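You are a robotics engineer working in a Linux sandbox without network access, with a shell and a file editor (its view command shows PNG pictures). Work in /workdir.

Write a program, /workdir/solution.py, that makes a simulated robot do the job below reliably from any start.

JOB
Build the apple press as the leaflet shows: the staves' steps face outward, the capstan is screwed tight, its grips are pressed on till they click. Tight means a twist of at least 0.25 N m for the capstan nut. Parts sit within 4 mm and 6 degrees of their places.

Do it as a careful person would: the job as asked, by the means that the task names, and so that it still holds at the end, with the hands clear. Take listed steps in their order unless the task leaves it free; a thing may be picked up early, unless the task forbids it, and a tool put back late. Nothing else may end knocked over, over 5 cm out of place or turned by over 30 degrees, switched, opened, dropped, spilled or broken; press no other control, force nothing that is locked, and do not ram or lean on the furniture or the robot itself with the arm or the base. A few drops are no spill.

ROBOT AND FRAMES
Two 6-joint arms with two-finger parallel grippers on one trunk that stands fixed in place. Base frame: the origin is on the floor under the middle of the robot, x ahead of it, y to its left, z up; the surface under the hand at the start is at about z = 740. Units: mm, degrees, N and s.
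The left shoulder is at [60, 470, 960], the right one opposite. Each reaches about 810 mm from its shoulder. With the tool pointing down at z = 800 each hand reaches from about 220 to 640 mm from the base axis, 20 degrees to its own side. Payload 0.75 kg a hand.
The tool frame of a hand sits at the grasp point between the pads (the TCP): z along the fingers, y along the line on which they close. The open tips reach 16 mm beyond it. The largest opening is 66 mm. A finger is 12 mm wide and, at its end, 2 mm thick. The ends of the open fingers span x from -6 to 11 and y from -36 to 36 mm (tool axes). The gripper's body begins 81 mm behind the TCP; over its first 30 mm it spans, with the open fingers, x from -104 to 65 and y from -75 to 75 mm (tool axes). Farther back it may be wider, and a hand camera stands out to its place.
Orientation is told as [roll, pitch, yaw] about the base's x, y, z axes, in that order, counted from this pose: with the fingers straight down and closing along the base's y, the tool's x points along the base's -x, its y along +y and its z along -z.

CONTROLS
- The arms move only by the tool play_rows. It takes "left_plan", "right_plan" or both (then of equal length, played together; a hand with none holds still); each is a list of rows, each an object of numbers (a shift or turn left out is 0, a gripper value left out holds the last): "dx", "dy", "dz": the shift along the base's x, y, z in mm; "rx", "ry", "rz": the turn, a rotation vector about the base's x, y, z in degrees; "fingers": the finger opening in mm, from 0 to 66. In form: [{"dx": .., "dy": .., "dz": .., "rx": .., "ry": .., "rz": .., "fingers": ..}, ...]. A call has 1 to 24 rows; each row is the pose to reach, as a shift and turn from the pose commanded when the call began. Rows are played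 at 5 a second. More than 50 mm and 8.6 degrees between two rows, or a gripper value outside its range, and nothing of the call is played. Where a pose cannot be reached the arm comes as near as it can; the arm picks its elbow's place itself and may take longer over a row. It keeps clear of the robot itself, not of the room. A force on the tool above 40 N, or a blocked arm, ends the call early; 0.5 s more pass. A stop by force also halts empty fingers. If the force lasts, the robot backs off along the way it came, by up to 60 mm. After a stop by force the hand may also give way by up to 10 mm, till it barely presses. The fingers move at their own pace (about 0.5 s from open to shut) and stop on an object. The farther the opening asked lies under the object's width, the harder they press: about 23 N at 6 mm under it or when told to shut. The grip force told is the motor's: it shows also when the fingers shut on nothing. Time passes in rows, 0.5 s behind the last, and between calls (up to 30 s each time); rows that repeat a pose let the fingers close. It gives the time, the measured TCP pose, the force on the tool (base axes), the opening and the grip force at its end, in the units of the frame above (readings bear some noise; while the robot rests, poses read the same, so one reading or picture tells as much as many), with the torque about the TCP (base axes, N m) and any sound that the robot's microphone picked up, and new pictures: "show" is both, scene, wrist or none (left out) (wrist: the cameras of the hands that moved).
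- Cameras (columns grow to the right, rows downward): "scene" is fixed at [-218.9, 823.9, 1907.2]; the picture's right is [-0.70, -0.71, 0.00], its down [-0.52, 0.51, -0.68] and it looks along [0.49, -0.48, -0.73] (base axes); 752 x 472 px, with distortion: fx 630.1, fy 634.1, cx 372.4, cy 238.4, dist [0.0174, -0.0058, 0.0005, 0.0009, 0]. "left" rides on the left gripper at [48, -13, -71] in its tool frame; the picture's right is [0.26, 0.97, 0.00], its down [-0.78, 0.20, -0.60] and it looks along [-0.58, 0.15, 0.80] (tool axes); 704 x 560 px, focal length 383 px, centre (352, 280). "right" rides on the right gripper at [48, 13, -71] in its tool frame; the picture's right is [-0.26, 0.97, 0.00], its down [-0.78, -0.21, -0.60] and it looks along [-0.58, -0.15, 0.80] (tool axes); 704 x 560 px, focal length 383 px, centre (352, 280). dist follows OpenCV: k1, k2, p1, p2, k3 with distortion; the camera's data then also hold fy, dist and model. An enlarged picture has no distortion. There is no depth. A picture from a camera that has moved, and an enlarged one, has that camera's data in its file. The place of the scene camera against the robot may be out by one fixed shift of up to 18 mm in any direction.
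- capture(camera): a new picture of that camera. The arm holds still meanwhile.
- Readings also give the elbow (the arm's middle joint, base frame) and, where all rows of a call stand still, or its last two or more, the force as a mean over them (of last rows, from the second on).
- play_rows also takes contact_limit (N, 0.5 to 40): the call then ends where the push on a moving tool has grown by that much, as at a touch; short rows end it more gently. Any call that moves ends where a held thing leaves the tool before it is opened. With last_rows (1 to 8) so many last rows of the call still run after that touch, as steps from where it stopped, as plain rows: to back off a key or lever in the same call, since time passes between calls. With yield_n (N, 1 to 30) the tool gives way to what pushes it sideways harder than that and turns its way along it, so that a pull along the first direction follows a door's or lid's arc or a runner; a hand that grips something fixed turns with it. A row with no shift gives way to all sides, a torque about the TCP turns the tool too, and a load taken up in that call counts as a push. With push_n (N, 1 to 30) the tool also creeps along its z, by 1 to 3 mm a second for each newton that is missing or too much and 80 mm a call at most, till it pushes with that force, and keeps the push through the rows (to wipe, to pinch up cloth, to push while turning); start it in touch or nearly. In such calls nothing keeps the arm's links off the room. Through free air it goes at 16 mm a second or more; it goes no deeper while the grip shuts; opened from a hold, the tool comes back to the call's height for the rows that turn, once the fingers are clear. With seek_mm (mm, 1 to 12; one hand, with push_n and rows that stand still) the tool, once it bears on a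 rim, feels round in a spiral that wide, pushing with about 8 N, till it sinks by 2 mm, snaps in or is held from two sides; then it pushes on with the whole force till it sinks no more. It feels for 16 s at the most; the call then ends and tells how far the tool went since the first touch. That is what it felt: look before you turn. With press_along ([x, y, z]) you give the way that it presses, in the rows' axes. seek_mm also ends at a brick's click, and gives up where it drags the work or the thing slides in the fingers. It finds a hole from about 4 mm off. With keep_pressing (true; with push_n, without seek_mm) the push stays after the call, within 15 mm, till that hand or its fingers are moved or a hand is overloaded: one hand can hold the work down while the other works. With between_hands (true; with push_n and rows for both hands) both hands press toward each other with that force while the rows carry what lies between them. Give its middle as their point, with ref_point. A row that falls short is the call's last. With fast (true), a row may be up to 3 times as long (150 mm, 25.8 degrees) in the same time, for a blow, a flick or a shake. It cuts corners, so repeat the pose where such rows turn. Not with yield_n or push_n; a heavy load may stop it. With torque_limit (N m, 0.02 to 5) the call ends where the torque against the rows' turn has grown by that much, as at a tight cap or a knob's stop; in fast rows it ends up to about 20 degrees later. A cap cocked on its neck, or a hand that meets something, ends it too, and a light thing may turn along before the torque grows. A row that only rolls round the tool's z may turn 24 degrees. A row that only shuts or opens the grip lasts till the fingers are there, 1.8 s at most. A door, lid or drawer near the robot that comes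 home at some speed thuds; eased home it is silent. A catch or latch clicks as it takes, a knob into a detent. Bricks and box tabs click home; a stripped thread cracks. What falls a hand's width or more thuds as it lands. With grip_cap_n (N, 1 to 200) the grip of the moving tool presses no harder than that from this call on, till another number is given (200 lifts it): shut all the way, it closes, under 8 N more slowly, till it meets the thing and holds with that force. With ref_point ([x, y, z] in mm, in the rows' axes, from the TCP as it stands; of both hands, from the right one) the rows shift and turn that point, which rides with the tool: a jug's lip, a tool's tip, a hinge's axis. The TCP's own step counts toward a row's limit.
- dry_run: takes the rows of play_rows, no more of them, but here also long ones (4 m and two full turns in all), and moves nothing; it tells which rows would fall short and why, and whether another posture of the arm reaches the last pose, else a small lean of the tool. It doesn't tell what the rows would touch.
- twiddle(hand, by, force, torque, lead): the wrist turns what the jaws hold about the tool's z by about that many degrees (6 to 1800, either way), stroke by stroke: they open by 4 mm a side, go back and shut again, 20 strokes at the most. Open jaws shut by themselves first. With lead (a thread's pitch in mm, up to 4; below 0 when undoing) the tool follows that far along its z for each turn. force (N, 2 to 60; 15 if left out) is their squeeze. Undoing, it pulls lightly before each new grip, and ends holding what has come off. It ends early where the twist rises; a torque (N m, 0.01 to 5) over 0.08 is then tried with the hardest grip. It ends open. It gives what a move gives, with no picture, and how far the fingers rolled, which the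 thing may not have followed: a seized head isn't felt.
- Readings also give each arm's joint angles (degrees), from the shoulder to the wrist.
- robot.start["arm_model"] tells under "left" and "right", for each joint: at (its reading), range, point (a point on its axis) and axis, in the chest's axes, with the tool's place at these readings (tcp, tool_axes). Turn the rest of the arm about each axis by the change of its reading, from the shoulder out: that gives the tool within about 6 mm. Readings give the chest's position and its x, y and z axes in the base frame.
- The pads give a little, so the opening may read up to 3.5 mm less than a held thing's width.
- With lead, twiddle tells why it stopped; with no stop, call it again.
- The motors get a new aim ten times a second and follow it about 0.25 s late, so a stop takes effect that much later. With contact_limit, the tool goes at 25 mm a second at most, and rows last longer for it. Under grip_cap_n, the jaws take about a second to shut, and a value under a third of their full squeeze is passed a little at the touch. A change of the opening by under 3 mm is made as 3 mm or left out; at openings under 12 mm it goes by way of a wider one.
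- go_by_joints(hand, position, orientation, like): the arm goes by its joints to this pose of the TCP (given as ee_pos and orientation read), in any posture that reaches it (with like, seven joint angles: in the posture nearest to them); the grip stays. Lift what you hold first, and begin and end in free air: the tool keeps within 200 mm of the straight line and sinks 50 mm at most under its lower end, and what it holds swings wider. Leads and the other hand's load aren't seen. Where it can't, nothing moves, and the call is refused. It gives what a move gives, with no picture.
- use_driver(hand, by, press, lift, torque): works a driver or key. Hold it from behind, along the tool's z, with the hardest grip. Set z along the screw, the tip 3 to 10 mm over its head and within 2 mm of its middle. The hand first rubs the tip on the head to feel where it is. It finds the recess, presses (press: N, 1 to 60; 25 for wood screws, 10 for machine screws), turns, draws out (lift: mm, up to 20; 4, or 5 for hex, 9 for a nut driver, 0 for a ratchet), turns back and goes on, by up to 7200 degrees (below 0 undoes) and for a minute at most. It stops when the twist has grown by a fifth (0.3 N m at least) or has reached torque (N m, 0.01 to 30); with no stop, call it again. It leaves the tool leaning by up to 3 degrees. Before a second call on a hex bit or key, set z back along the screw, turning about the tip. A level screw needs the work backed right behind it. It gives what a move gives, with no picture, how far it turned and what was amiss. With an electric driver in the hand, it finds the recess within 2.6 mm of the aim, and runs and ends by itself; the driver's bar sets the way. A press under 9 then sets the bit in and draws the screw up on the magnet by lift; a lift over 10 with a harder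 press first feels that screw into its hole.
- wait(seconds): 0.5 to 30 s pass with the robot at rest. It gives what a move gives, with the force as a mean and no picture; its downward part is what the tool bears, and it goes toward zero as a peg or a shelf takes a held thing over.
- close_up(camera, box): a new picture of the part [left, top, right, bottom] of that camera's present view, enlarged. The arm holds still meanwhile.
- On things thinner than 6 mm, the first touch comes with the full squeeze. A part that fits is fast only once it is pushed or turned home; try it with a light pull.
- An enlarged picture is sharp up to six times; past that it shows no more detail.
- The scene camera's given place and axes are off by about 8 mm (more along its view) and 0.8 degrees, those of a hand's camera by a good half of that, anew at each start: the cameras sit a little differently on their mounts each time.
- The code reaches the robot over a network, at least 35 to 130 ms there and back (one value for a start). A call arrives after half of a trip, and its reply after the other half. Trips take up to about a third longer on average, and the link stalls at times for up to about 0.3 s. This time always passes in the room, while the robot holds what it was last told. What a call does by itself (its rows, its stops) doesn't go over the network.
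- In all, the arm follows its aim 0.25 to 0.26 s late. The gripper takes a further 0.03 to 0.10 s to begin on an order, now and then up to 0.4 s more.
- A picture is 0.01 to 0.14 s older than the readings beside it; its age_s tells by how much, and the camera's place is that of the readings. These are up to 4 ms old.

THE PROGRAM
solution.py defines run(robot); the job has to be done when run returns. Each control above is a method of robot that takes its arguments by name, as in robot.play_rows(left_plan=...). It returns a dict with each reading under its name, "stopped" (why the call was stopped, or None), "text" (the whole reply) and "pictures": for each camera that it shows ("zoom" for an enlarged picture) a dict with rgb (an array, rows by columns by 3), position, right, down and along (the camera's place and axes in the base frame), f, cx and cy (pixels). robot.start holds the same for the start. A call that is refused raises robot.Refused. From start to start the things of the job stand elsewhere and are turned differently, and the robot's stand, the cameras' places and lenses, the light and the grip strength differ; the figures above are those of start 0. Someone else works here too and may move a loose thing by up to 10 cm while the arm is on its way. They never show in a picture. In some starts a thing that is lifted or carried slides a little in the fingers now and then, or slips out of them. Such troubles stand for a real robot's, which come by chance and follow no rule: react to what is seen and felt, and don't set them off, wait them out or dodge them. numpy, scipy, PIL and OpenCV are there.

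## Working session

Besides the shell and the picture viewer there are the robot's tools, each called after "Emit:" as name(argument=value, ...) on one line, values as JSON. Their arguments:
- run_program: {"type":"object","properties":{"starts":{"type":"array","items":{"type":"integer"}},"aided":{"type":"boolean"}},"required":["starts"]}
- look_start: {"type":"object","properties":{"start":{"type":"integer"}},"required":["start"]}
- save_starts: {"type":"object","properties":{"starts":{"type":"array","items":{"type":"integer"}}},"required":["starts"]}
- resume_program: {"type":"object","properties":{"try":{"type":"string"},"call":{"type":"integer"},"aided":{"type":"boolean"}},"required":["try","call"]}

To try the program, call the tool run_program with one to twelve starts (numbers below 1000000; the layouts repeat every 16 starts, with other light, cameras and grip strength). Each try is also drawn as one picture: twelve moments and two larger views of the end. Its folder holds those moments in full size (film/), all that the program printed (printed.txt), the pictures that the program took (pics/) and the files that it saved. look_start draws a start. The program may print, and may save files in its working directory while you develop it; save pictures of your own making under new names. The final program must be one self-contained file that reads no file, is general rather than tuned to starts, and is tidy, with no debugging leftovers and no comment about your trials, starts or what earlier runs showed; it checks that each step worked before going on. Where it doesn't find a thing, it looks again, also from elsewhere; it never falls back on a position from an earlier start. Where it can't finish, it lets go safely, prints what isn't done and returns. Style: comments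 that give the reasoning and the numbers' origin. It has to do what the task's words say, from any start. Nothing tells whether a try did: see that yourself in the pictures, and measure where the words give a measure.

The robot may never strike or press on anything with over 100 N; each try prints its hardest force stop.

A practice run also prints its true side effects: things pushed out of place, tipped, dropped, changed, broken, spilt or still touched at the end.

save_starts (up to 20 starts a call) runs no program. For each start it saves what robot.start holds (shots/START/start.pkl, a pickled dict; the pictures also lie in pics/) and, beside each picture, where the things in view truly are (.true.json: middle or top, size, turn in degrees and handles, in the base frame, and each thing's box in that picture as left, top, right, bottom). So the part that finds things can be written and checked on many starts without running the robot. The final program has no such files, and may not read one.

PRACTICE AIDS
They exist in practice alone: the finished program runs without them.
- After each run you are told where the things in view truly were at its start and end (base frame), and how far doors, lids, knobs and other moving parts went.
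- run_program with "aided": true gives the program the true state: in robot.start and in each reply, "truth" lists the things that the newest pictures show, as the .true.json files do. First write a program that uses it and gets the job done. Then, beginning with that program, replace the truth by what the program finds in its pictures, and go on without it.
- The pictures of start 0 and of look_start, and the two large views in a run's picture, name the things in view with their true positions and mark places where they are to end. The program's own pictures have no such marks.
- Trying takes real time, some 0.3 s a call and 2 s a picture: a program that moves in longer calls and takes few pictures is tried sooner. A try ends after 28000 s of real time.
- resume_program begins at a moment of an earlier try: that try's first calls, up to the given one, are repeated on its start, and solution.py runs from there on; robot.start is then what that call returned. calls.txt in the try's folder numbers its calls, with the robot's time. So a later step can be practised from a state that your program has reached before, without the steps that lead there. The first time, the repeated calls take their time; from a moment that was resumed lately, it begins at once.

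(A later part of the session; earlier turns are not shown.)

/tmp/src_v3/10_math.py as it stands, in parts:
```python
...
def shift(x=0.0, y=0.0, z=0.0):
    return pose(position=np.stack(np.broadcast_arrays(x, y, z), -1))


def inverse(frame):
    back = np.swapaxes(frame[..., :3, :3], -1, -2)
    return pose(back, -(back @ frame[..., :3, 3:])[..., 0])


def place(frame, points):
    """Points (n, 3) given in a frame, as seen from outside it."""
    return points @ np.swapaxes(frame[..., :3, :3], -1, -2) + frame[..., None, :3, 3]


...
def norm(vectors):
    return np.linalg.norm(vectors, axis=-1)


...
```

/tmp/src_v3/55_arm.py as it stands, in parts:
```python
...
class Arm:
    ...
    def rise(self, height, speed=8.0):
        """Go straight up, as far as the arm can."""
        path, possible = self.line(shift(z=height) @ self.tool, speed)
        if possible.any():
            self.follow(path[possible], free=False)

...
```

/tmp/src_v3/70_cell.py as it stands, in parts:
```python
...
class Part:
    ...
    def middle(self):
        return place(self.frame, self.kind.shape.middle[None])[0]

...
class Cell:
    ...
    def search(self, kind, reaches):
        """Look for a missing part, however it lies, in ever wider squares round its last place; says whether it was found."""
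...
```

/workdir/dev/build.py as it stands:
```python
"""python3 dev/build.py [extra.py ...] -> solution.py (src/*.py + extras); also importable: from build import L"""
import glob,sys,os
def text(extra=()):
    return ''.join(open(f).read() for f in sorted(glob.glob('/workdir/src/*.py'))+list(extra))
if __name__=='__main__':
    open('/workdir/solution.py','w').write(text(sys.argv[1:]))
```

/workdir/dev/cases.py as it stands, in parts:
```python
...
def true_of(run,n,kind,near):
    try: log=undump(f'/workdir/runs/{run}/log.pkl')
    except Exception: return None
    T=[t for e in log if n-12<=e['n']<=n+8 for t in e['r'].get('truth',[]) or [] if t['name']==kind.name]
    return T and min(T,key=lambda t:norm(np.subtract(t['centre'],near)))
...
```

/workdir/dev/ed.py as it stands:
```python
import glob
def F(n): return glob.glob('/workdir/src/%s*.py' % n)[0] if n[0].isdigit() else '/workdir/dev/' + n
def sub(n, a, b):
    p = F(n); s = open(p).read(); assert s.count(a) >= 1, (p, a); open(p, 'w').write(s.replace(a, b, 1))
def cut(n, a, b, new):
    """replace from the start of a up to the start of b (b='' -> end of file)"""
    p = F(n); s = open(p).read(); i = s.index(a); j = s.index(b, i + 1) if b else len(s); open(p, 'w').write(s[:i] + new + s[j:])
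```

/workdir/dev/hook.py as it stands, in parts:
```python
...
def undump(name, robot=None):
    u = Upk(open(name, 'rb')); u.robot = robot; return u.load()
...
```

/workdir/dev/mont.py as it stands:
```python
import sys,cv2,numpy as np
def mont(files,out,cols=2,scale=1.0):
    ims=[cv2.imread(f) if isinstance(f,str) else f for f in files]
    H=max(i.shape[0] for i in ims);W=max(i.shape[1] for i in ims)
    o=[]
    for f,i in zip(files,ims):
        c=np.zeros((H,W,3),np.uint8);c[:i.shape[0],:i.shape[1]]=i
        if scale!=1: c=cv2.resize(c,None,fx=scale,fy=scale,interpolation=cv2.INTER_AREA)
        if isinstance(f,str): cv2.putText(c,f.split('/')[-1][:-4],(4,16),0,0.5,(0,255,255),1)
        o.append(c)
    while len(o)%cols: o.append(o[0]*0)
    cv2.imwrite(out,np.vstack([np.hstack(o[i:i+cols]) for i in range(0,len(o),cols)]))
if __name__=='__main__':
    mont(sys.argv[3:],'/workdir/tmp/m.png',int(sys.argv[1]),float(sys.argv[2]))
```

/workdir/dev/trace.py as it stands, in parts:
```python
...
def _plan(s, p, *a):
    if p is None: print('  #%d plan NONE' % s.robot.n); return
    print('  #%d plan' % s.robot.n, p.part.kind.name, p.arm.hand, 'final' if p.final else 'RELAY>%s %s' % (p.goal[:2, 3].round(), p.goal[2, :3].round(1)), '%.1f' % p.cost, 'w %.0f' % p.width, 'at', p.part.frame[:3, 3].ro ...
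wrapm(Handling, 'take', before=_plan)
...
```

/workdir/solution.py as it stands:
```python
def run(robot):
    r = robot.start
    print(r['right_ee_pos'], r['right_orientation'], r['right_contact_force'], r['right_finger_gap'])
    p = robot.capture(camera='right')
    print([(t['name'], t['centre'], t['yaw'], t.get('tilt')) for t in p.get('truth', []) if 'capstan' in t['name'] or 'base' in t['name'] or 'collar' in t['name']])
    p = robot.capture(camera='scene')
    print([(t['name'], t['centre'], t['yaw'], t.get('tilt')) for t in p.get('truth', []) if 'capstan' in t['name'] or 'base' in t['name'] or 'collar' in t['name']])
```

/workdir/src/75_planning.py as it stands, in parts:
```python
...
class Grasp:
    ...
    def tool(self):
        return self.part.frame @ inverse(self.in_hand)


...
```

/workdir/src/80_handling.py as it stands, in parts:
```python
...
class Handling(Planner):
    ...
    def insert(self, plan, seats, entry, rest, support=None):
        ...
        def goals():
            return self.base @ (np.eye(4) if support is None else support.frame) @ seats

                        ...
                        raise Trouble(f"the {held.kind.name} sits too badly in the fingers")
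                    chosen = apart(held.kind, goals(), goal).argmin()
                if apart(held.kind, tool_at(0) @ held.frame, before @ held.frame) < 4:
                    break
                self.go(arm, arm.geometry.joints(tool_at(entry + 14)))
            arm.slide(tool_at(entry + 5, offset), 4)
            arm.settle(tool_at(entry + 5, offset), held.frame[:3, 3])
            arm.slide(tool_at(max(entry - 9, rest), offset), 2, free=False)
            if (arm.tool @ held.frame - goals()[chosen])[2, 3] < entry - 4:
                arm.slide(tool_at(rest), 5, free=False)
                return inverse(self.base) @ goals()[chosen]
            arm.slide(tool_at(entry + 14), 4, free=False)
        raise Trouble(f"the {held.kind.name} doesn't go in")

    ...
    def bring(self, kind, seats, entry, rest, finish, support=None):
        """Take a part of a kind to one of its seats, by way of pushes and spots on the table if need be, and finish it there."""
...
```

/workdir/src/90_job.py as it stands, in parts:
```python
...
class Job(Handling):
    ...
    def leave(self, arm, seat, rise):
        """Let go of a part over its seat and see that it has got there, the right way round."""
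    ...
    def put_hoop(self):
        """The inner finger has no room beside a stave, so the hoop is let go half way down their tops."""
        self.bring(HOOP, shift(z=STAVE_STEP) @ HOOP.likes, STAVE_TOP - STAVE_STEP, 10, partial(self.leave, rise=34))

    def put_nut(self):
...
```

Emit:
resume_program(try="060_start129", call=462, aided=true)

```text
start 129: the program ran to its end; ended at 1166 s after 2 calls; force stops 0; side effects: cider capstan is still touched; picture: runs/062_start129/film.png
truly, at the start (base frame, mm): strainer plate middle [353.0, -217.0, 747.0], turned -139.0 degrees; pressing board middle [347.0, -362.0, 754.0], turned -173.0 degrees; spacer block middle [305.0, 79.0, 753.0], turned -66.0 degrees; spacer block middle [489.0, -124.0, 753.0], turned 9.0 degrees; thrust collar middle [634.0, -80.0, 744.0], turned -45.0 degrees; stave middle [296.0, 340.0, 798.0], turned -90.0 degrees; stave middle [296.0, 260.0, 798.0], turned -90.0 degrees; stave middle [342.0, 340.0, 798.0], turned -90.0 degrees; stave middle [342.0, 260.0, 798.0], turned -90.0 degrees; stave middle [388.0, 340.0, 798.0], turned -90.0 degrees; stave middle [388.0, 260.0, 798.0], turned -90.0 degrees; stave middle [434.0, 340.0, 798.0], turned -90.0 degrees; stave middle [434.0, 260.0, 798.0], turned -90.0 degrees; basket hoop middle [591.0, 371.0, 748.0], turned 53.0 degrees; capstan nut middle [590.0, -417.0, 757.0], turned -87.0 degrees; capstan grip middle [553.0, -298.0, 753.0], turned 17.0 degrees
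truly, at the end (base frame, mm): pressing board middle [485.0, 51.0, 820.0], turned 126.0 degrees; spacer block middle [485.0, 50.0, 847.0], turned -139.0 degrees; spacer block middle [486.0, 50.0, 873.0], turned -5.0 degrees; thrust collar middle [484.0, 49.0, 890.0], turned -44.0 degrees; stave middle [419.0, 50.0, 844.0], turned -90.0 degrees; stave middle [441.0, 95.0, 845.0], turned -135.0 degrees; stave middle [438.0, 4.0, 844.0], turned -45.0 degrees; stave middle [551.0, 50.0, 844.0], turned 90.0 degrees; stave middle [485.0, -16.0, 844.0], turned 0.0 degrees; stave middle [485.0, 116.0, 844.0], turned 180.0 degrees; stave middle [531.0, 97.0, 844.0], turned 135.0 degrees; stave middle [531.0, 3.0, 845.0], turned 45.0 degrees; basket hoop middle [484.0, 51.0, 889.0], turned 45.0 degrees; capstan nut middle [485.0, 50.0, 923.0], turned -104.0 degrees; capstan grip middle [553.0, -298.0, 753.0], turned 17.0 degrees; capstan grip middle [641.0, -153.0, 753.0], turned -102.0 degrees
[479.8, 50.8, 930.1] [-8.5, -38.1, 57.3] [-4.8, -4.4, 2.4] 29.0
[('thrust collar', [484.0, 49.0, 890.0], -44.0, 0), ('capstan nut', [485.0, 50.0, 923.0], -104.0, 0), ('capstan grip', [553.0, -298.0, 753.0], 17.0, 88), ('capstan grip', [641.0, -153.0, 753.0], -102.0, 88)]
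[('thrust collar', [484.0, 49.0, 890.0], -44.0, 0), ('capstan nut', [485.0, 50.0, 923.0], -104.0, 0), ('capstan grip', [553.0, -298.0, 753.0], 17.0, 88), ('capstan grip', [641.0, -153.0, 753.0], -102.0, 88)]
```

Emit:
resume_program(try="060_start129", call=537, aided=true)

```text
start 129: the program ran to its end; ended at 1316 s after 2 calls; force stops 0; side effects: cider capstan is still touched; picture: runs/063_start129/film.png
truly, at the start (base frame, mm): strainer plate middle [353.0, -217.0, 747.0], turned -139.0 degrees; pressing board middle [347.0, -362.0, 754.0], turned -173.0 degrees; spacer block middle [305.0, 79.0, 753.0], turned -66.0 degrees; spacer block middle [489.0, -124.0, 753.0], turned 9.0 degrees; thrust collar middle [634.0, -80.0, 744.0], turned -45.0 degrees; stave middle [296.0, 340.0, 798.0], turned -90.0 degrees; stave middle [296.0, 260.0, 798.0], turned -90.0 degrees; stave middle [342.0, 340.0, 798.0], turned -90.0 degrees; stave middle [342.0, 260.0, 798.0], turned -90.0 degrees; stave middle [388.0, 340.0, 798.0], turned -90.0 degrees; stave middle [388.0, 260.0, 798.0], turned -90.0 degrees; stave middle [434.0, 340.0, 798.0], turned -90.0 degrees; stave middle [434.0, 260.0, 798.0], turned -90.0 degrees; basket hoop middle [591.0, 371.0, 748.0], turned 53.0 degrees; capstan nut middle [590.0, -417.0, 757.0], turned -87.0 degrees; capstan grip middle [553.0, -298.0, 753.0], turned 17.0 degrees
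truly, at the end (base frame, mm): pressing board middle [485.0, 51.0, 820.0], turned 126.0 degrees; spacer block middle [485.0, 50.0, 847.0], turned -139.0 degrees; spacer block middle [486.0, 50.0, 873.0], turned -5.0 degrees; thrust collar middle [484.0, 49.0, 890.0], turned -44.0 degrees; stave middle [419.0, 50.0, 844.0], turned -90.0 degrees; stave middle [441.0, 95.0, 845.0], turned -135.0 degrees; stave middle [438.0, 4.0, 844.0], turned -45.0 degrees; stave middle [551.0, 50.0, 844.0], turned 90.0 degrees; stave middle [485.0, -16.0, 844.0], turned 0.0 degrees; stave middle [485.0, 116.0, 844.0], turned 180.0 degrees; stave middle [531.0, 97.0, 844.0], turned 135.0 degrees; stave middle [531.0, 3.0, 845.0], turned 45.0 degrees; basket hoop middle [484.0, 51.0, 889.0], turned 45.0 degrees; capstan nut middle [485.0, 50.0, 923.0], turned -121.0 degrees; capstan grip middle [553.0, -298.0, 753.0], turned 17.0 degrees; capstan grip middle [641.0, -153.0, 753.0], turned -102.0 degrees
[479.7, 51.2, 929.2] [-9.3, -38.6, 59.9] [-5.4, -5.2, 1.6] 29.2
[('thrust collar', [484.0, 49.0, 890.0], -44.0, 0), ('capstan nut', [485.0, 50.0, 923.0], -121.0, 0), ('capstan grip', [553.0, -298.0, 753.0], 17.0, 88), ('capstan grip', [641.0, -153.0, 753.0], -102.0, 88)]
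[('thrust collar', [484.0, 49.0, 890.0], -44.0, 0), ('capstan nut', [485.0, 50.0, 923.0], -121.0, 0), ('capstan grip', [553.0, -298.0, 753.0], 17.0, 88), ('capstan grip', [641.0, -153.0, 753.0], -102.0, 88)]
```

```bash
cd /workdir && cp dev/final_v3.py solution.py && md5sum solution.py && diff -r src /tmp/src_v3 && echo same; cat src/70_cell.py
```

```text
4ffdaa3a356aed181ca734f6d873da36  solution.py
same


# ---------------------------------------------------------------- the work cell

TABLE = 740.0  # as told; the calibration says where it truly is
# The part of the table in the arms' reach, from the press, which is bolted to its middle.
NEAR_CORNER, FAR_CORNER = np.array([-240, -640]), np.array([330, 560])
# The blue top, in tiles since a face that reaches behind a camera isn't drawn; and the wooden rim.
TABLE_TOP = sum((roofs(x, x + 70, np.arange(-636, 600, 79), np.arange(-557, 640, 79), -BOWL_FLOOR) for x in range(-152, 410, 70)),
                roofs(-222, -152, np.arange(-636, 600, 79), np.arange(-557, 640, 79), -BOWL_FLOOR))
TABLE_RIM = roofs([-260, -260], [-222, 500], [-680, -680], [680, -636], 0.5 - BOWL_FLOOR)
WALL = -830.0  # to the right of the press
LEAFLET_HEIGHT = 290.0
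SIGHT = 560.0  # from farther off, a small part is too few pixels wide to be told from the table
# The robot's stand and its arms' feet, as far out as it keeps its own hands off them; 20 mm are added for the readings' errors.
STAND = roofs(0, [195, 230, 230], [-900, -590, 350], [850, -350, 590], [865, 900, 900])
# What there is to find, the largest first, since each find is masked out of the next search.
PARTS = {BOARD: 1, STRAINER: 1, HOOP: 1, NUT: 1, SPACER: 2, COLLAR: 1, GRIP: 2, STAVE: 8}


def easel(x, y, table):
    """Steps over the leaflet, from where strips of the table are blocked. It leans back by 30 degrees; a hand may count on 27."""
    central, depths = abs(y - np.median(y)) < 450, np.arange(0, 145, 8)
    near = central & (x < x[central].min() + 110)
    foot = np.polyval(theilslopes(x[near], y[near], method="joint")[:2], y)
    # What stands in front of the line of its foot is something else, and keeps its whole height.
    starts = np.maximum(x[:, None], np.where(x > foot - 15, foot, 0)[:, None] + depths)
    strip, step = np.nonzero(np.diff(starts, append=np.inf))
    return roofs(starts[strip, step] - 2.5, 1000, y[strip] - 2.5, y[strip] + 2.5,
                 table + LEAFLET_HEIGHT - (depths[-1] - depths[step]) / np.tan(27 * DEG))


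class Part:
    def __init__(self, kind, frame):
        self.kind, self.frame = kind, frame

    @property
    def middle(self):
        return place(self.frame, self.kind.shape.middle[None])[0]

    def overlaps(self, other):
        """Whether the two surfaces cut through each other, as two fits to one thing do."""
        gaps = KDTree(place(other.frame, other.kind.points)).query(place(self.frame, self.kind.points))[0]
        return np.mean(gaps < 4) > 0.2


class Cell:
    """The two arms, and what is known of the things around them."""

    def __init__(self, robot):
        self.robot = robot
        self.calibration = Calibration({hand: Geometry(robot.start, hand) for hand in HANDS}, [500, 50, TABLE + BOWL_FLOOR])
        self.heard = Counter()  # how often the microphone has picked up each sound
        self.arms = {hand: Arm(robot, hand, self.calibration, self.heard) for hand in HANDS}
        self.bodies = {hand: Body(arm) for hand, arm in self.arms.items()}
        self.shots = deque(maxlen=60)  # the latest pictures, as they came
        self.away = set()
        self.rack = None
        self.last_seen = {}  # per kind, the pose from which one of its parts went missing
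        self.loose, self.built = [], []  # built parts have their poses in the base's frame
        # Till the table has been looked at, all of it counts as taller than the press, and its far side as tall as the leaflet.
        self.blocks = self.easel = roofs([200, 680], 1000, -900, 850, [TABLE + 200, TABLE + LEAFLET_HEIGHT])
        self.remap()

    @property
    def base(self):
        return self.calibration.base()

    @property
    def table(self):
        return self.base[2, 3] - BOWL_FLOOR

    def placed(self, kind):
        return [part for part in self.built if part.kind is kind]

    def things(self, without=()):
        """Shape and pose of the press as it stands, the rack and the loose parts."""
        return ([(BASE, self.base)] + [(RACK, self.rack)] * (self.rack is not None)
                + [(part.kind.shape, self.base @ part.frame) for part in self.built if part not in without]
                + [(part.kind.shape, part.frame) for part in self.loose if part not in without])

    def relief_of(self, things):
        wall = roofs(0, 1200, -1200, max(self.base[1, 3] + WALL, -895), 1700)
        return Relief(self.table, things + [(self.easel + wall + STAND, np.eye(4))], self.area[0][0] + 10)

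    def hunting_ground(self):
        """The relief with the leaflet as an upright block, so that its drawings aren't taken for parts.

        What falls on the leaflet slides down to its foot. So the block is set back by the 20 mm that shadow and margin added, and 8 more.
        """
        return Relief(self.table, self.things() + [(self.blocks, shift(28)), (STAND, np.eye(4))])

    def remap(self):
        self.relief = self.relief_of(self.things())

    # ---- moving and looking

    def go(self, arm, joints, fingers=None):
        """Bring an arm to a posture, with the other one out on its own side."""
        for other in self.arms.values():
            if other is not arm:
                self.withdraw(other)
        self.away.discard(arm.hand)
        self.move(arm, joints, fingers, 25 if arm.held else 35)

    def withdraw(self, arm):
        if arm.hand not in self.away:
            self.move(arm, np.array([0, -18, 98, 0, 85, 0]) * DEG, None if arm.held else OPEN, 40)
            self.away.add(arm.hand)

    def move(self, arm, joints, fingers, speed):
        """Go by a free way. The fingers take their new opening first, once they are clear of what they would sweep."""
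        body = self.bodies[arm.hand]
        if fingers is not None and abs(fingers - arm.gap) > 2:
            heights = np.arange(0, 80, 10)
            postures = arm.geometry.joints(shift(z=heights) @ arm.tool)
            room = np.min([body.room(self.relief, postures, gap)[0] for gap in np.linspace(arm.gap, fingers, 5)], 0)
            if room[0] < 5:
                arm.rise(heights[room.clip(None, 8).argmax()])
        cargo = place(arm.held.frame, arm.held.kind.points) if arm.held else np.zeros((0, 3))
        arm.travel(body.route(self.relief, joints, arm.gap if fingers is None else fingers, cargo), fingers, speed)

    def shoot(self, arm):
        data = self.robot.capture(camera=arm.hand)["pictures"][arm.hand]
        self.shots.append((arm.hand, data, arm.gap))
        return self.picture(*self.shots[-1])

    def picture(self, hand, data, gap):
        camera = self.calibration.camera(hand, self.calibration.read_joints(hand, data))
        return Picture(data, camera, finger_occluders(camera @ inverse(self.calibration.mount(hand)), gap))

    def free_postures(self, arm, joints, count):
        joints = joints[arm.strain(joints) < 1.0][:count]
        return joints[self.bodies[arm.hand].clearance(self.relief, joints, OPEN) > 15]

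    def nearest(self, arm, joints):
        joints = self.free_postures(arm, joints[np.argsort(arm.distance(joints, arm.joints))], 200)
        if not len(joints):
            raise Trouble(f"the {arm.hand} camera can't get a view")
        return joints[0]

    # ---- calibration

    def red_disc(self, picture):
        """The place where the picture looks most like the red base, and the share of the base that shows there."""
        grid = level_grid([265, -600], [800, 600], TABLE + BOWL_FLOOR + 15, 4)
        pixels = picture.project(grid)
        red, blue, _ = cv2.split(picture.image.colours(pixels))
        evidence = sample(picture.clear, pixels) * (1.5 * ((red > 0.6) & (abs(blue) < 0.45 * red)) - 0.5)
        patch = cv2.getStructuringElement(cv2.MORPH_ELLIPSE, (51, 51)).astype(np.float32)
        share = cv2.filter2D(evidence, -1, patch / patch.sum(), borderType=cv2.BORDER_CONSTANT)
        best = np.unravel_index(share.argmax(), share.shape)
        return grid[best], share[best]

    def find_base(self):
        """Roughly where the base is, from the first pictures or else from looks along the table."""
        pictures = [self.picture(hand, self.robot.start["pictures"][hand], OPEN) for hand in HANDS]
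        spot, share = max(map(self.red_disc, pictures), key=lambda found: found[1])
        for y in (100, -100, 300, -300, 450, -450):
            if share > 0.25:
                self.calibration.expect(spot)
                return
            arm = self.arms["left" if y > 0 else "right"]
            self.go(arm, self.nearest(arm, vantage_points(arm, [480, y, TABLE], (380, 480), (50, 90))), OPEN)
            spot, share = self.red_disc(self.shoot(arm))
        raise Trouble("the press base isn't to be seen")

    def calibrate(self, arm):
        """Look at the base, each time from where the calibration is least sure, till it predicts what is seen."""
        calibration, hand, misses = self.calibration, arm.hand, 0
        for _ in range(24):
            good = calibration.count(hand)
            rim = place(self.base, np.array([[75.0, 0, 20], [-75, 0, 20], [0, 75, 20], [0, -75, 20]]))
            joints = vantage_points(arm, rim.mean(0), (240, 430), (36, 88), 12000)
            joints = self.free_postures(arm, joints[in_view(arm, joints, rim).all(1)], 150)
            if not len(joints):
                raise Trouble(f"the {hand} camera can't get a view of the base")
            doubts = np.sqrt(np.trace(calibration.base_doubt(hand, joints - arm.offsets)[:, :3, :3], axis1=1, axis2=2))
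            if good >= 7 and doubts.max() < 1.0:
                return
            self.go(arm, joints[np.argmax(np.log(doubts) - arm.distance(joints, arm.joints) / (4000 if good else 300))], OPEN)
            picture = self.shoot(arm)
            guess, doubt = self.base, calibration.base_doubt(hand, arm.readings)
            if not good:
                spot, share = self.red_disc(picture)
                guess, doubt = pose(guess[:3, :3], np.r_[spot[:2], guess[2, 3]]), spread(8, 8, 16, 3.5, 3.5, 7)
                if not calibration.views and share > 0.25:
                    calibration.expect(spot)
            seen = any(self.sight_base(picture, guess, doubt, tries) for tries in (1500, 6000))
            misses = 0 if seen else misses + 1
            if misses >= 3 and good < 4:  # an early view must have been wrong
                calibration.forget(hand)
        if calibration.count(hand) < 6:
            raise Trouble(f"the {hand} arm couldn't be calibrated on the base")

    def sight_base(self, picture, guess, doubt, tries=1000):
        """Fit the base in the latest picture and, if half its edges are found, add that to the calibration."""
        hand, data, _ = self.shots[-1]
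        fit = fit_shape(BASE, [picture], guess, doubt, True, tries)
        if fit.share < 0.5 or fit.count < 100:
            return False
        fit = refine(BASE, [picture], fit.frame, fit.frame, spread(5, 5, 5, 3, 3, 3), (0.8, 0.6, 0.6), True)
        return self.calibration.add(hand, self.calibration.read_joints(hand, data), inverse(picture.frame) @ fit.frame, fit.covariance)

    # ---- keeping track of the table

    @property
    def area(self):
        return self.base[:2, 3] + NEAR_CORNER, self.base[:2, 3] + FAR_CORNER

    def missing(self):
        """How many parts of each kind are unaccounted for."""
        held = [arm.held for arm in self.arms.values() if arm.held]
        return Counter(PARTS) - Counter(part.kind for part in self.loose + self.built + held)

    def best_view(self, targets, distances, elevations, worth):
        """Go to the posture, of either arm, whose view is worth most for its way, and give the picture; None if none is worth anything."""
        choices = []
        for arm in self.arms.values():
            joints = self.free_postures(arm, vantage_points(arm, targets, distances, elevations), 100)
            eyes = (arm.geometry.tool(joints) @ self.calibration.mount(arm.hand))[:, :3, 3]
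            cost = arm.distance(joints, arm.joints) / 2000 + 0.3 * (arm.hand in self.away)
            choices += [(value, arm, posture) for value, posture in zip(worth(arm, joints, eyes) / (1 + cost), joints)]
        value, arm, posture = max(choices, key=lambda choice: choice[0], default=(0, None, None))
        if value <= 0:
            return None
        self.go(arm, posture, OPEN)
        return self.shoot(arm)

    def scan(self, points, pictures):
        """Add to the pictures till they show nearly all of these points from well above."""
        relief = self.hunting_ground() if self.rack is not None else Relief(self.table, self.things())
        wanted = points[:, 2] > relief.height(points)

        def well_seen(eyes):
            return (norm(eyes - points) < SIGHT) & (unit(eyes - points)[..., 2] > 0.66)

        def shown(picture):
            return picture.sees(points) & well_seen(picture.eye) & relief.shows(picture.eye, points)

        def worth(arm, joints, eyes):
            return (in_view(arm, joints, points, relief) & well_seen(eyes[:, None]) & wanted).sum(1) - len(points) / 200

        for picture in pictures:
            wanted &= ~shown(picture)
        for _ in range(24):
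            picture = wanted.any() and self.best_view(points[wanted], (300, 480), (50, 90), worth)
            if not picture:
                break
            pictures.append(picture)
            wanted &= ~shown(picture)

    def surround(self, spot, pictures, count):
        """Pictures that show a spot from nearby and from different sides. Those lacking are taken, and added to the others."""
        points, chosen = spot + RANDOM.uniform(-25, 25, (20, 3)), []
        points[:, 2] = np.maximum(points[:, 2], self.relief.height(points) + 8)

        def value(seen, eyes):
            fresh = np.min([angle_between(eyes - spot, other.eye - spot) for other in chosen] + [np.full(eyes.shape[:-1], 0.8)], 0)
            return seen.mean(-1) * fresh / 0.8 * np.minimum(280 / norm(eyes - spot), 1)

        def worth(arm, joints, eyes):
            return value(in_view(arm, joints, points, self.relief), eyes) - 0.1

        for _ in range(count):
            values = [value(picture.sees(points) & self.relief.shows(picture.eye, points), picture.eye) for picture in pictures]
            if max(values, default=0) > 0.5:
                chosen.append(pictures[np.argmax(values)])
            elif picture := self.best_view(spot, (230, 400), (45, 90), worth):
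                pictures.append(picture)
                chosen.append(picture)
        return chosen

    def survey(self):
        """The first look over the whole table, to which the calibration's pictures add much."""
        points = level_grid(*self.area, self.table + 10, 30).reshape(-1, 3)
        pictures = [self.picture(*shot) for shot in self.shots]
        for _ in range(3):
            self.scan(points, pictures)
            self.find_rack(pictures)
            if self.rack is not None:
                self.blocks = self.easel = STAND  # the others were only assumed
                self.observe(pictures)
                self.find_blocks(pictures)
                return
            pictures = []
        raise Trouble("the stave rack isn't to be seen")

    def find_rack(self, pictures):
        pictures = [picture.covered(self.things()) for picture in pictures]
        for frame in candidates(FULL_RACK, pictures, *self.area, Relief(self.table, self.things()), 2):
            fit = measure(FULL_RACK, pictures, frame, 5, 4)
            if fit:
                self.rack = fit.frame
                self.loose += [Part(STAVE, self.rack @ spot) for spot in RACK_PLACES]
                return

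    def find_blocks(self, pictures):
        """Wherever no picture shows bare table and no known thing explains it, something as tall as the leaflet stands."""
        low, high = self.area
        grid = level_grid([self.base[0, 3] + 120, low[1] + 30], high + [150, 110], self.table, 5)
        painted, view = paint_map([picture.covered([]) for picture in pictures], "table", grid)
        bare = cv2.morphologyEx(((painted > 0.5) & (view > 0)).any(0).astype(np.uint8), cv2.MORPH_OPEN, np.ones((3, 3)))
        hidden = (bare == 0) & (Relief(self.table, self.things()).height(grid, 8) <= self.table)
        hidden = cv2.morphologyEx(hidden.astype(np.uint8), cv2.MORPH_OPEN, np.ones((11, 11)))
        hidden = cv2.dilate(hidden, np.ones((3, 3)))
        hidden[-1] = 1
        # Each strip of the table counts as blocked from its first hidden point to the far edge.
        x, y, _ = grid[hidden.argmax(0), np.arange(grid.shape[1])].T
        self.blocks = roofs(x - 2.5, 1000, y - 2.5, y + 2.5, self.table + LEAFLET_HEIGHT)
        self.easel = easel(x, y, self.table)
        self.remap()

    def observe(self, pictures, measured=None):
        """Bring the parts that lie flat on the table, but for one just measured, up to date; says whether any has gone or turned up."""
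        before, unseen = list(self.loose), []
        for part in (part for part in before if part is not measured and part.kind is not STAVE):
            views = [paint_share(part.kind, picture.covered(self.things([part])), part.frame, "table")
                     for picture in pictures if norm(picture.eye - part.middle) < SIGHT]
            bare = [bare for bare, visible in views if visible > 0.6]
            if not bare:
                unseen.append(part)
            elif min(bare) > 0.45:
                self.lose(part)
        pictures = [picture.covered(self.things() + [(TABLE_RIM, self.base)]) for picture in pictures]
        for kind in (kind for kind in PARTS if kind is not STAVE):
            # A part that isn't in view where it was may have been moved into view.
            moved = [part for part in unseen if part.kind is kind]
            count = self.missing()[kind] + len(moved)
            frames = candidates(kind, pictures, *self.area, self.hunting_ground(), count + 2) if count else []
            for fit in sorted(filter(None, (measure(kind, pictures, frame, 4, 6) for frame in frames)), key=lambda fit: -fit.share):
                part = Part(kind, fit.frame)
                if fit.share < 0.56 or not (self.missing()[kind] or moved) or any(part.overlaps(other) for other in self.loose):
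                    continue
                if not self.missing()[kind]:
                    moved.sort(key=lambda other: -norm(other.middle - part.middle))
                    self.loose.remove(moved.pop())
                self.loose.append(part)
                pictures = [picture.covered([(kind.shape, fit.frame)]) for picture in pictures]
        if self.loose != before:
            self.remap()
        return self.loose != before

    def lose(self, part):
        """Forget a part that isn't where it was thought to be, but for a place to look for it."""
        if part in self.built:
            self.built.remove(part)
            self.last_seen[part.kind] = self.base @ part.frame
        else:
            self.loose.remove(part)
            self.last_seen[part.kind] = part.frame
        self.remap()

    def clues(self, kind, pictures):
        return [Clues(picture, kind, self.things(), (TABLE_TOP, self.base)) for picture in pictures]

    def search(self, kind, reaches):
        """Look for a missing part, however it lies, in ever wider squares round its last place; says whether it was found."""
        near, ground = Part(kind, self.last_seen.setdefault(kind, self.base)).middle, self.hunting_ground()
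        near = np.r_[np.clip(near[:2], *self.area), min(near[2], self.relief.height(near, 8) + 10)]
        pictures, tried = [], []
        self.surround(near, pictures, 3)
        for reach in reaches:
            low, high = np.clip([near[:2] - reach, near[:2] + reach], *self.area)
            points = level_grid(low, high, 0.0, 30).reshape(-1, 3)
            points[:, 2] = np.minimum(ground.height(points, 4) + 8, self.table + 200)
            self.scan(points, pictures)
            # Among things of its own paint a part may show nothing but its edges, so its last place is always tried.
            for spot in suspects(kind, self.clues(kind, pictures), ground, low, high, 3) + [near]:
                if all(norm((spot - other)[:2]) > 25 for other in tried):
                    tried.append(spot)
                    if self.pin_down(kind, spot, pictures, ground):
                        return True
        return False

    def pin_down(self, kind, spot, pictures, ground):
        """Find a part's pose near a spot. A doubtful find gets further pictures, as does one that might lie another way round."""
        for count in (3, 5):
            clues = self.clues(kind, self.surround(spot, pictures, count))
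            views = [clue.picture.covered(self.things()) for clue in clues]
            frames = hunt(kind, clues, ground, spot, self.last_seen[kind]) if len(clues) > 1 else []
            fits = [fit_any_way(kind, views, frame, self.table) for frame in frames]
            merit, fit = max(((plausibility(kind, clues, ground, fit), fit) for fit in fits), key=lambda pair: pair[0], default=(0, None))
            if merit < 0.3:
                break
            part = Part(kind, fit.frame)
            clear = all(other.surplus < fit.surplus - 2 * CLEAR_LEAD for other in flip_fits(kind, views, fit.frame)[1:])
            if merit > 0.55 and clear and norm(part.middle - spot) < 60 or merit > 0.45 and count > 3:
                self.loose.append(part)
                self.remap()
                return True
            spot = part.middle
        return False
```

```bash
cd /workdir && cat > /tmp/e.py <<'E'
from lib import *
import re,os
for d in sorted(glob.glob('/workdir/runs/059_*'))+sorted(glob.glob('/workdir/runs/055_*')):
    txt=open(d+'/printed.txt').read()
    seg=txt[txt.rindex('put the hoop on the staves ('):]
    m=re.search(r'#(\d+) down (\[.*?\])',seg); n=int(m.group(1))
    k=int(re.search(r'checkpoint (\d+)',seg[m.end():]).group(1))
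    c=undump(d+'/ck_%04d.pkl'%k); L=undump(d+'/log.pkl')
    out=[]
    for j in (n-1,n,n+1):
        e=L[j-1]; hand=[h for h in HANDS if h+'_plan' in e['kw']][0]; a=c.arms[hand]; a.reply.update({k:v for k,v in e['r'].items() if k.startswith(hand)})
        ends=place(inverse(c.base)@a.tool,TIP+[[6,0,0],[-6,0,0]]); out.append((ends[:,2].min().round(1),norm(ends[:,:2]).mean().round(1),a.gap))
    print(os.path.basename(d),hand,m.group(2),'lean %.0f'%(np.arccos(-a.tool[2,2])/DEG),[tuple(map(float,o)) for o in out])
E
dev/x /tmp/e.py
```

```text
059_start1000 left [-0.6  2.4  6.2] lean 50 [(105.5, 72.3, 3.6), (104.5, 71.9, 3.6), (106.3, 72.0, 12.7)]
059_start119 left [0.1 0.1 9.3] lean 2 [(105.9, 72.6, 3.4), (106.4, 71.5, 3.4), (106.3, 71.5, 12.5)]
059_start121 left [-1.2 -0.   9.1] lean 2 [(106.6, 72.2, 3.4), (107.0, 71.4, 3.4), (107.3, 71.6, 12.6)]
059_start122 left [-1.   0.9  7.7] lean 1 [(105.8, 70.0, 3.6), (106.1, 71.2, 3.6), (106.4, 70.8, 12.5)]
059_start123 left [-1.1  1.1  8.2] lean 20 [(106.7, 70.7, 3.4), (106.0, 72.0, 3.4), (106.3, 71.7, 12.4)]
059_start125 left [-0.8  0.   8. ] lean 39 [(104.8, 70.8, 3.5), (106.2, 71.7, 3.5), (106.1, 71.7, 12.4)]
059_start127 left [-0.6  0.9  6.6] lean 1 [(105.6, 71.4, 3.5), (104.7, 71.7, 3.5), (105.0, 71.8, 12.5)]
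059_start500024 left [1.1 0.3 8.8] lean 50 [(100.5, 71.4, 3.5), (106.0, 69.3, 3.5), (110.2, 68.8, 12.7)]
055_start111 left [-0.1 -0.1  9.1] lean 2 [(104.5, 71.8, 3.4), (105.6, 70.2, 3.4), (104.1, 69.3, 12.4)]
055_start112 left [ 0.2 -0.4 11.3] lean 2 [(106.4, 71.4, 3.6), (109.3, 70.2, 3.6), (109.4, 69.5, 12.4)]
055_start118 left [0.6 1.2 9.3] lean 40 [(101.5, 71.0, 3.4), (103.2, 70.0, 3.4), (103.5, 69.7, 12.3)]
```

```bash
cd /workdir && cat > /tmp/e.py <<'E'
from ed import *
sub('90','''        """The inner finger has no room beside a stave, so the hoop is let go half way down their tops."""
        self.bring(HOOP, shift(z=STAVE_STEP) @ HOOP.likes, STAVE_TOP - STAVE_STEP, 10, partial(self.leave, rise=34))
''','''        """The inner finger has no room beside a stave, so the hoop is let go part way down their tops."""
        def finish(arm, seat):
            # That finger must open over the stave's top, or it drags the stave inward.
            corners = place(inverse(self.base) @ arm.tool, TIP + [[6, 0, 0], [-6, 0, 0]])
            arm.rise(max(STAVE_TOP + 3 - corners[:, 2].min(), 0), 2)
            self.leave(arm, seat, 34)

        self.bring(HOOP, shift(z=STAVE_STEP) @ HOOP.likes, STAVE_TOP - STAVE_STEP, 10, finish)
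''')
sub('80','''            if (arm.tool @ held.frame - goals()[chosen])[2, 3] < entry - 4:
''','''            # A part that has missed stays at the entry. Heights are known to about 2 mm, so a short way in counts from its middle.
            if (arm.tool @ held.frame - goals()[chosen])[2, 3] < max(entry - 4, entry / 2):
''')
E
dev/x /tmp/e.py && diff -r src /tmp/src_v3; python3 dev/build.py dev/hook.py dev/trace.py dev/r.py && python3 -c "import ast;ast.parse(open('solution.py').read())"
```

```text
diff -r src/80_handling.py /tmp/src_v3/80_handling.py
190,191c190
<             # A part that has missed stays at the entry. Heights are known to about 2 mm, so a short way in counts from its middle.
<             if (arm.tool @ held.frame - goals()[chosen])[2, 3] < max(entry - 4, entry / 2):
---
>             if (arm.tool @ held.frame - goals()[chosen])[2, 3] < entry - 4:
diff -r src/90_job.py /tmp/src_v3/90_job.py
130,137c130,131
<         """The inner finger has no room beside a stave, so the hoop is let go part way down their tops."""
<         def finish(arm, seat):
<             # That finger must open over the stave's top, or it drags the stave inward.
<             corners = place(inverse(self.base) @ arm.tool, TIP + [[6, 0, 0], [-6, 0, 0]])
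<             arm.rise(max(STAVE_TOP + 3 - corners[:, 2].min(), 0), 2)
<             self.leave(arm, seat, 34)
< 
<         self.bring(HOOP, shift(z=STAVE_STEP) @ HOOP.likes, STAVE_TOP - STAVE_STEP, 10, finish)
---
>         """The inner finger has no room beside a stave, so the hoop is let go half way down their tops."""
>         self.bring(HOOP, shift(z=STAVE_STEP) @ HOOP.likes, STAVE_TOP - STAVE_STEP, 10, partial(self.leave, rise=34))
```

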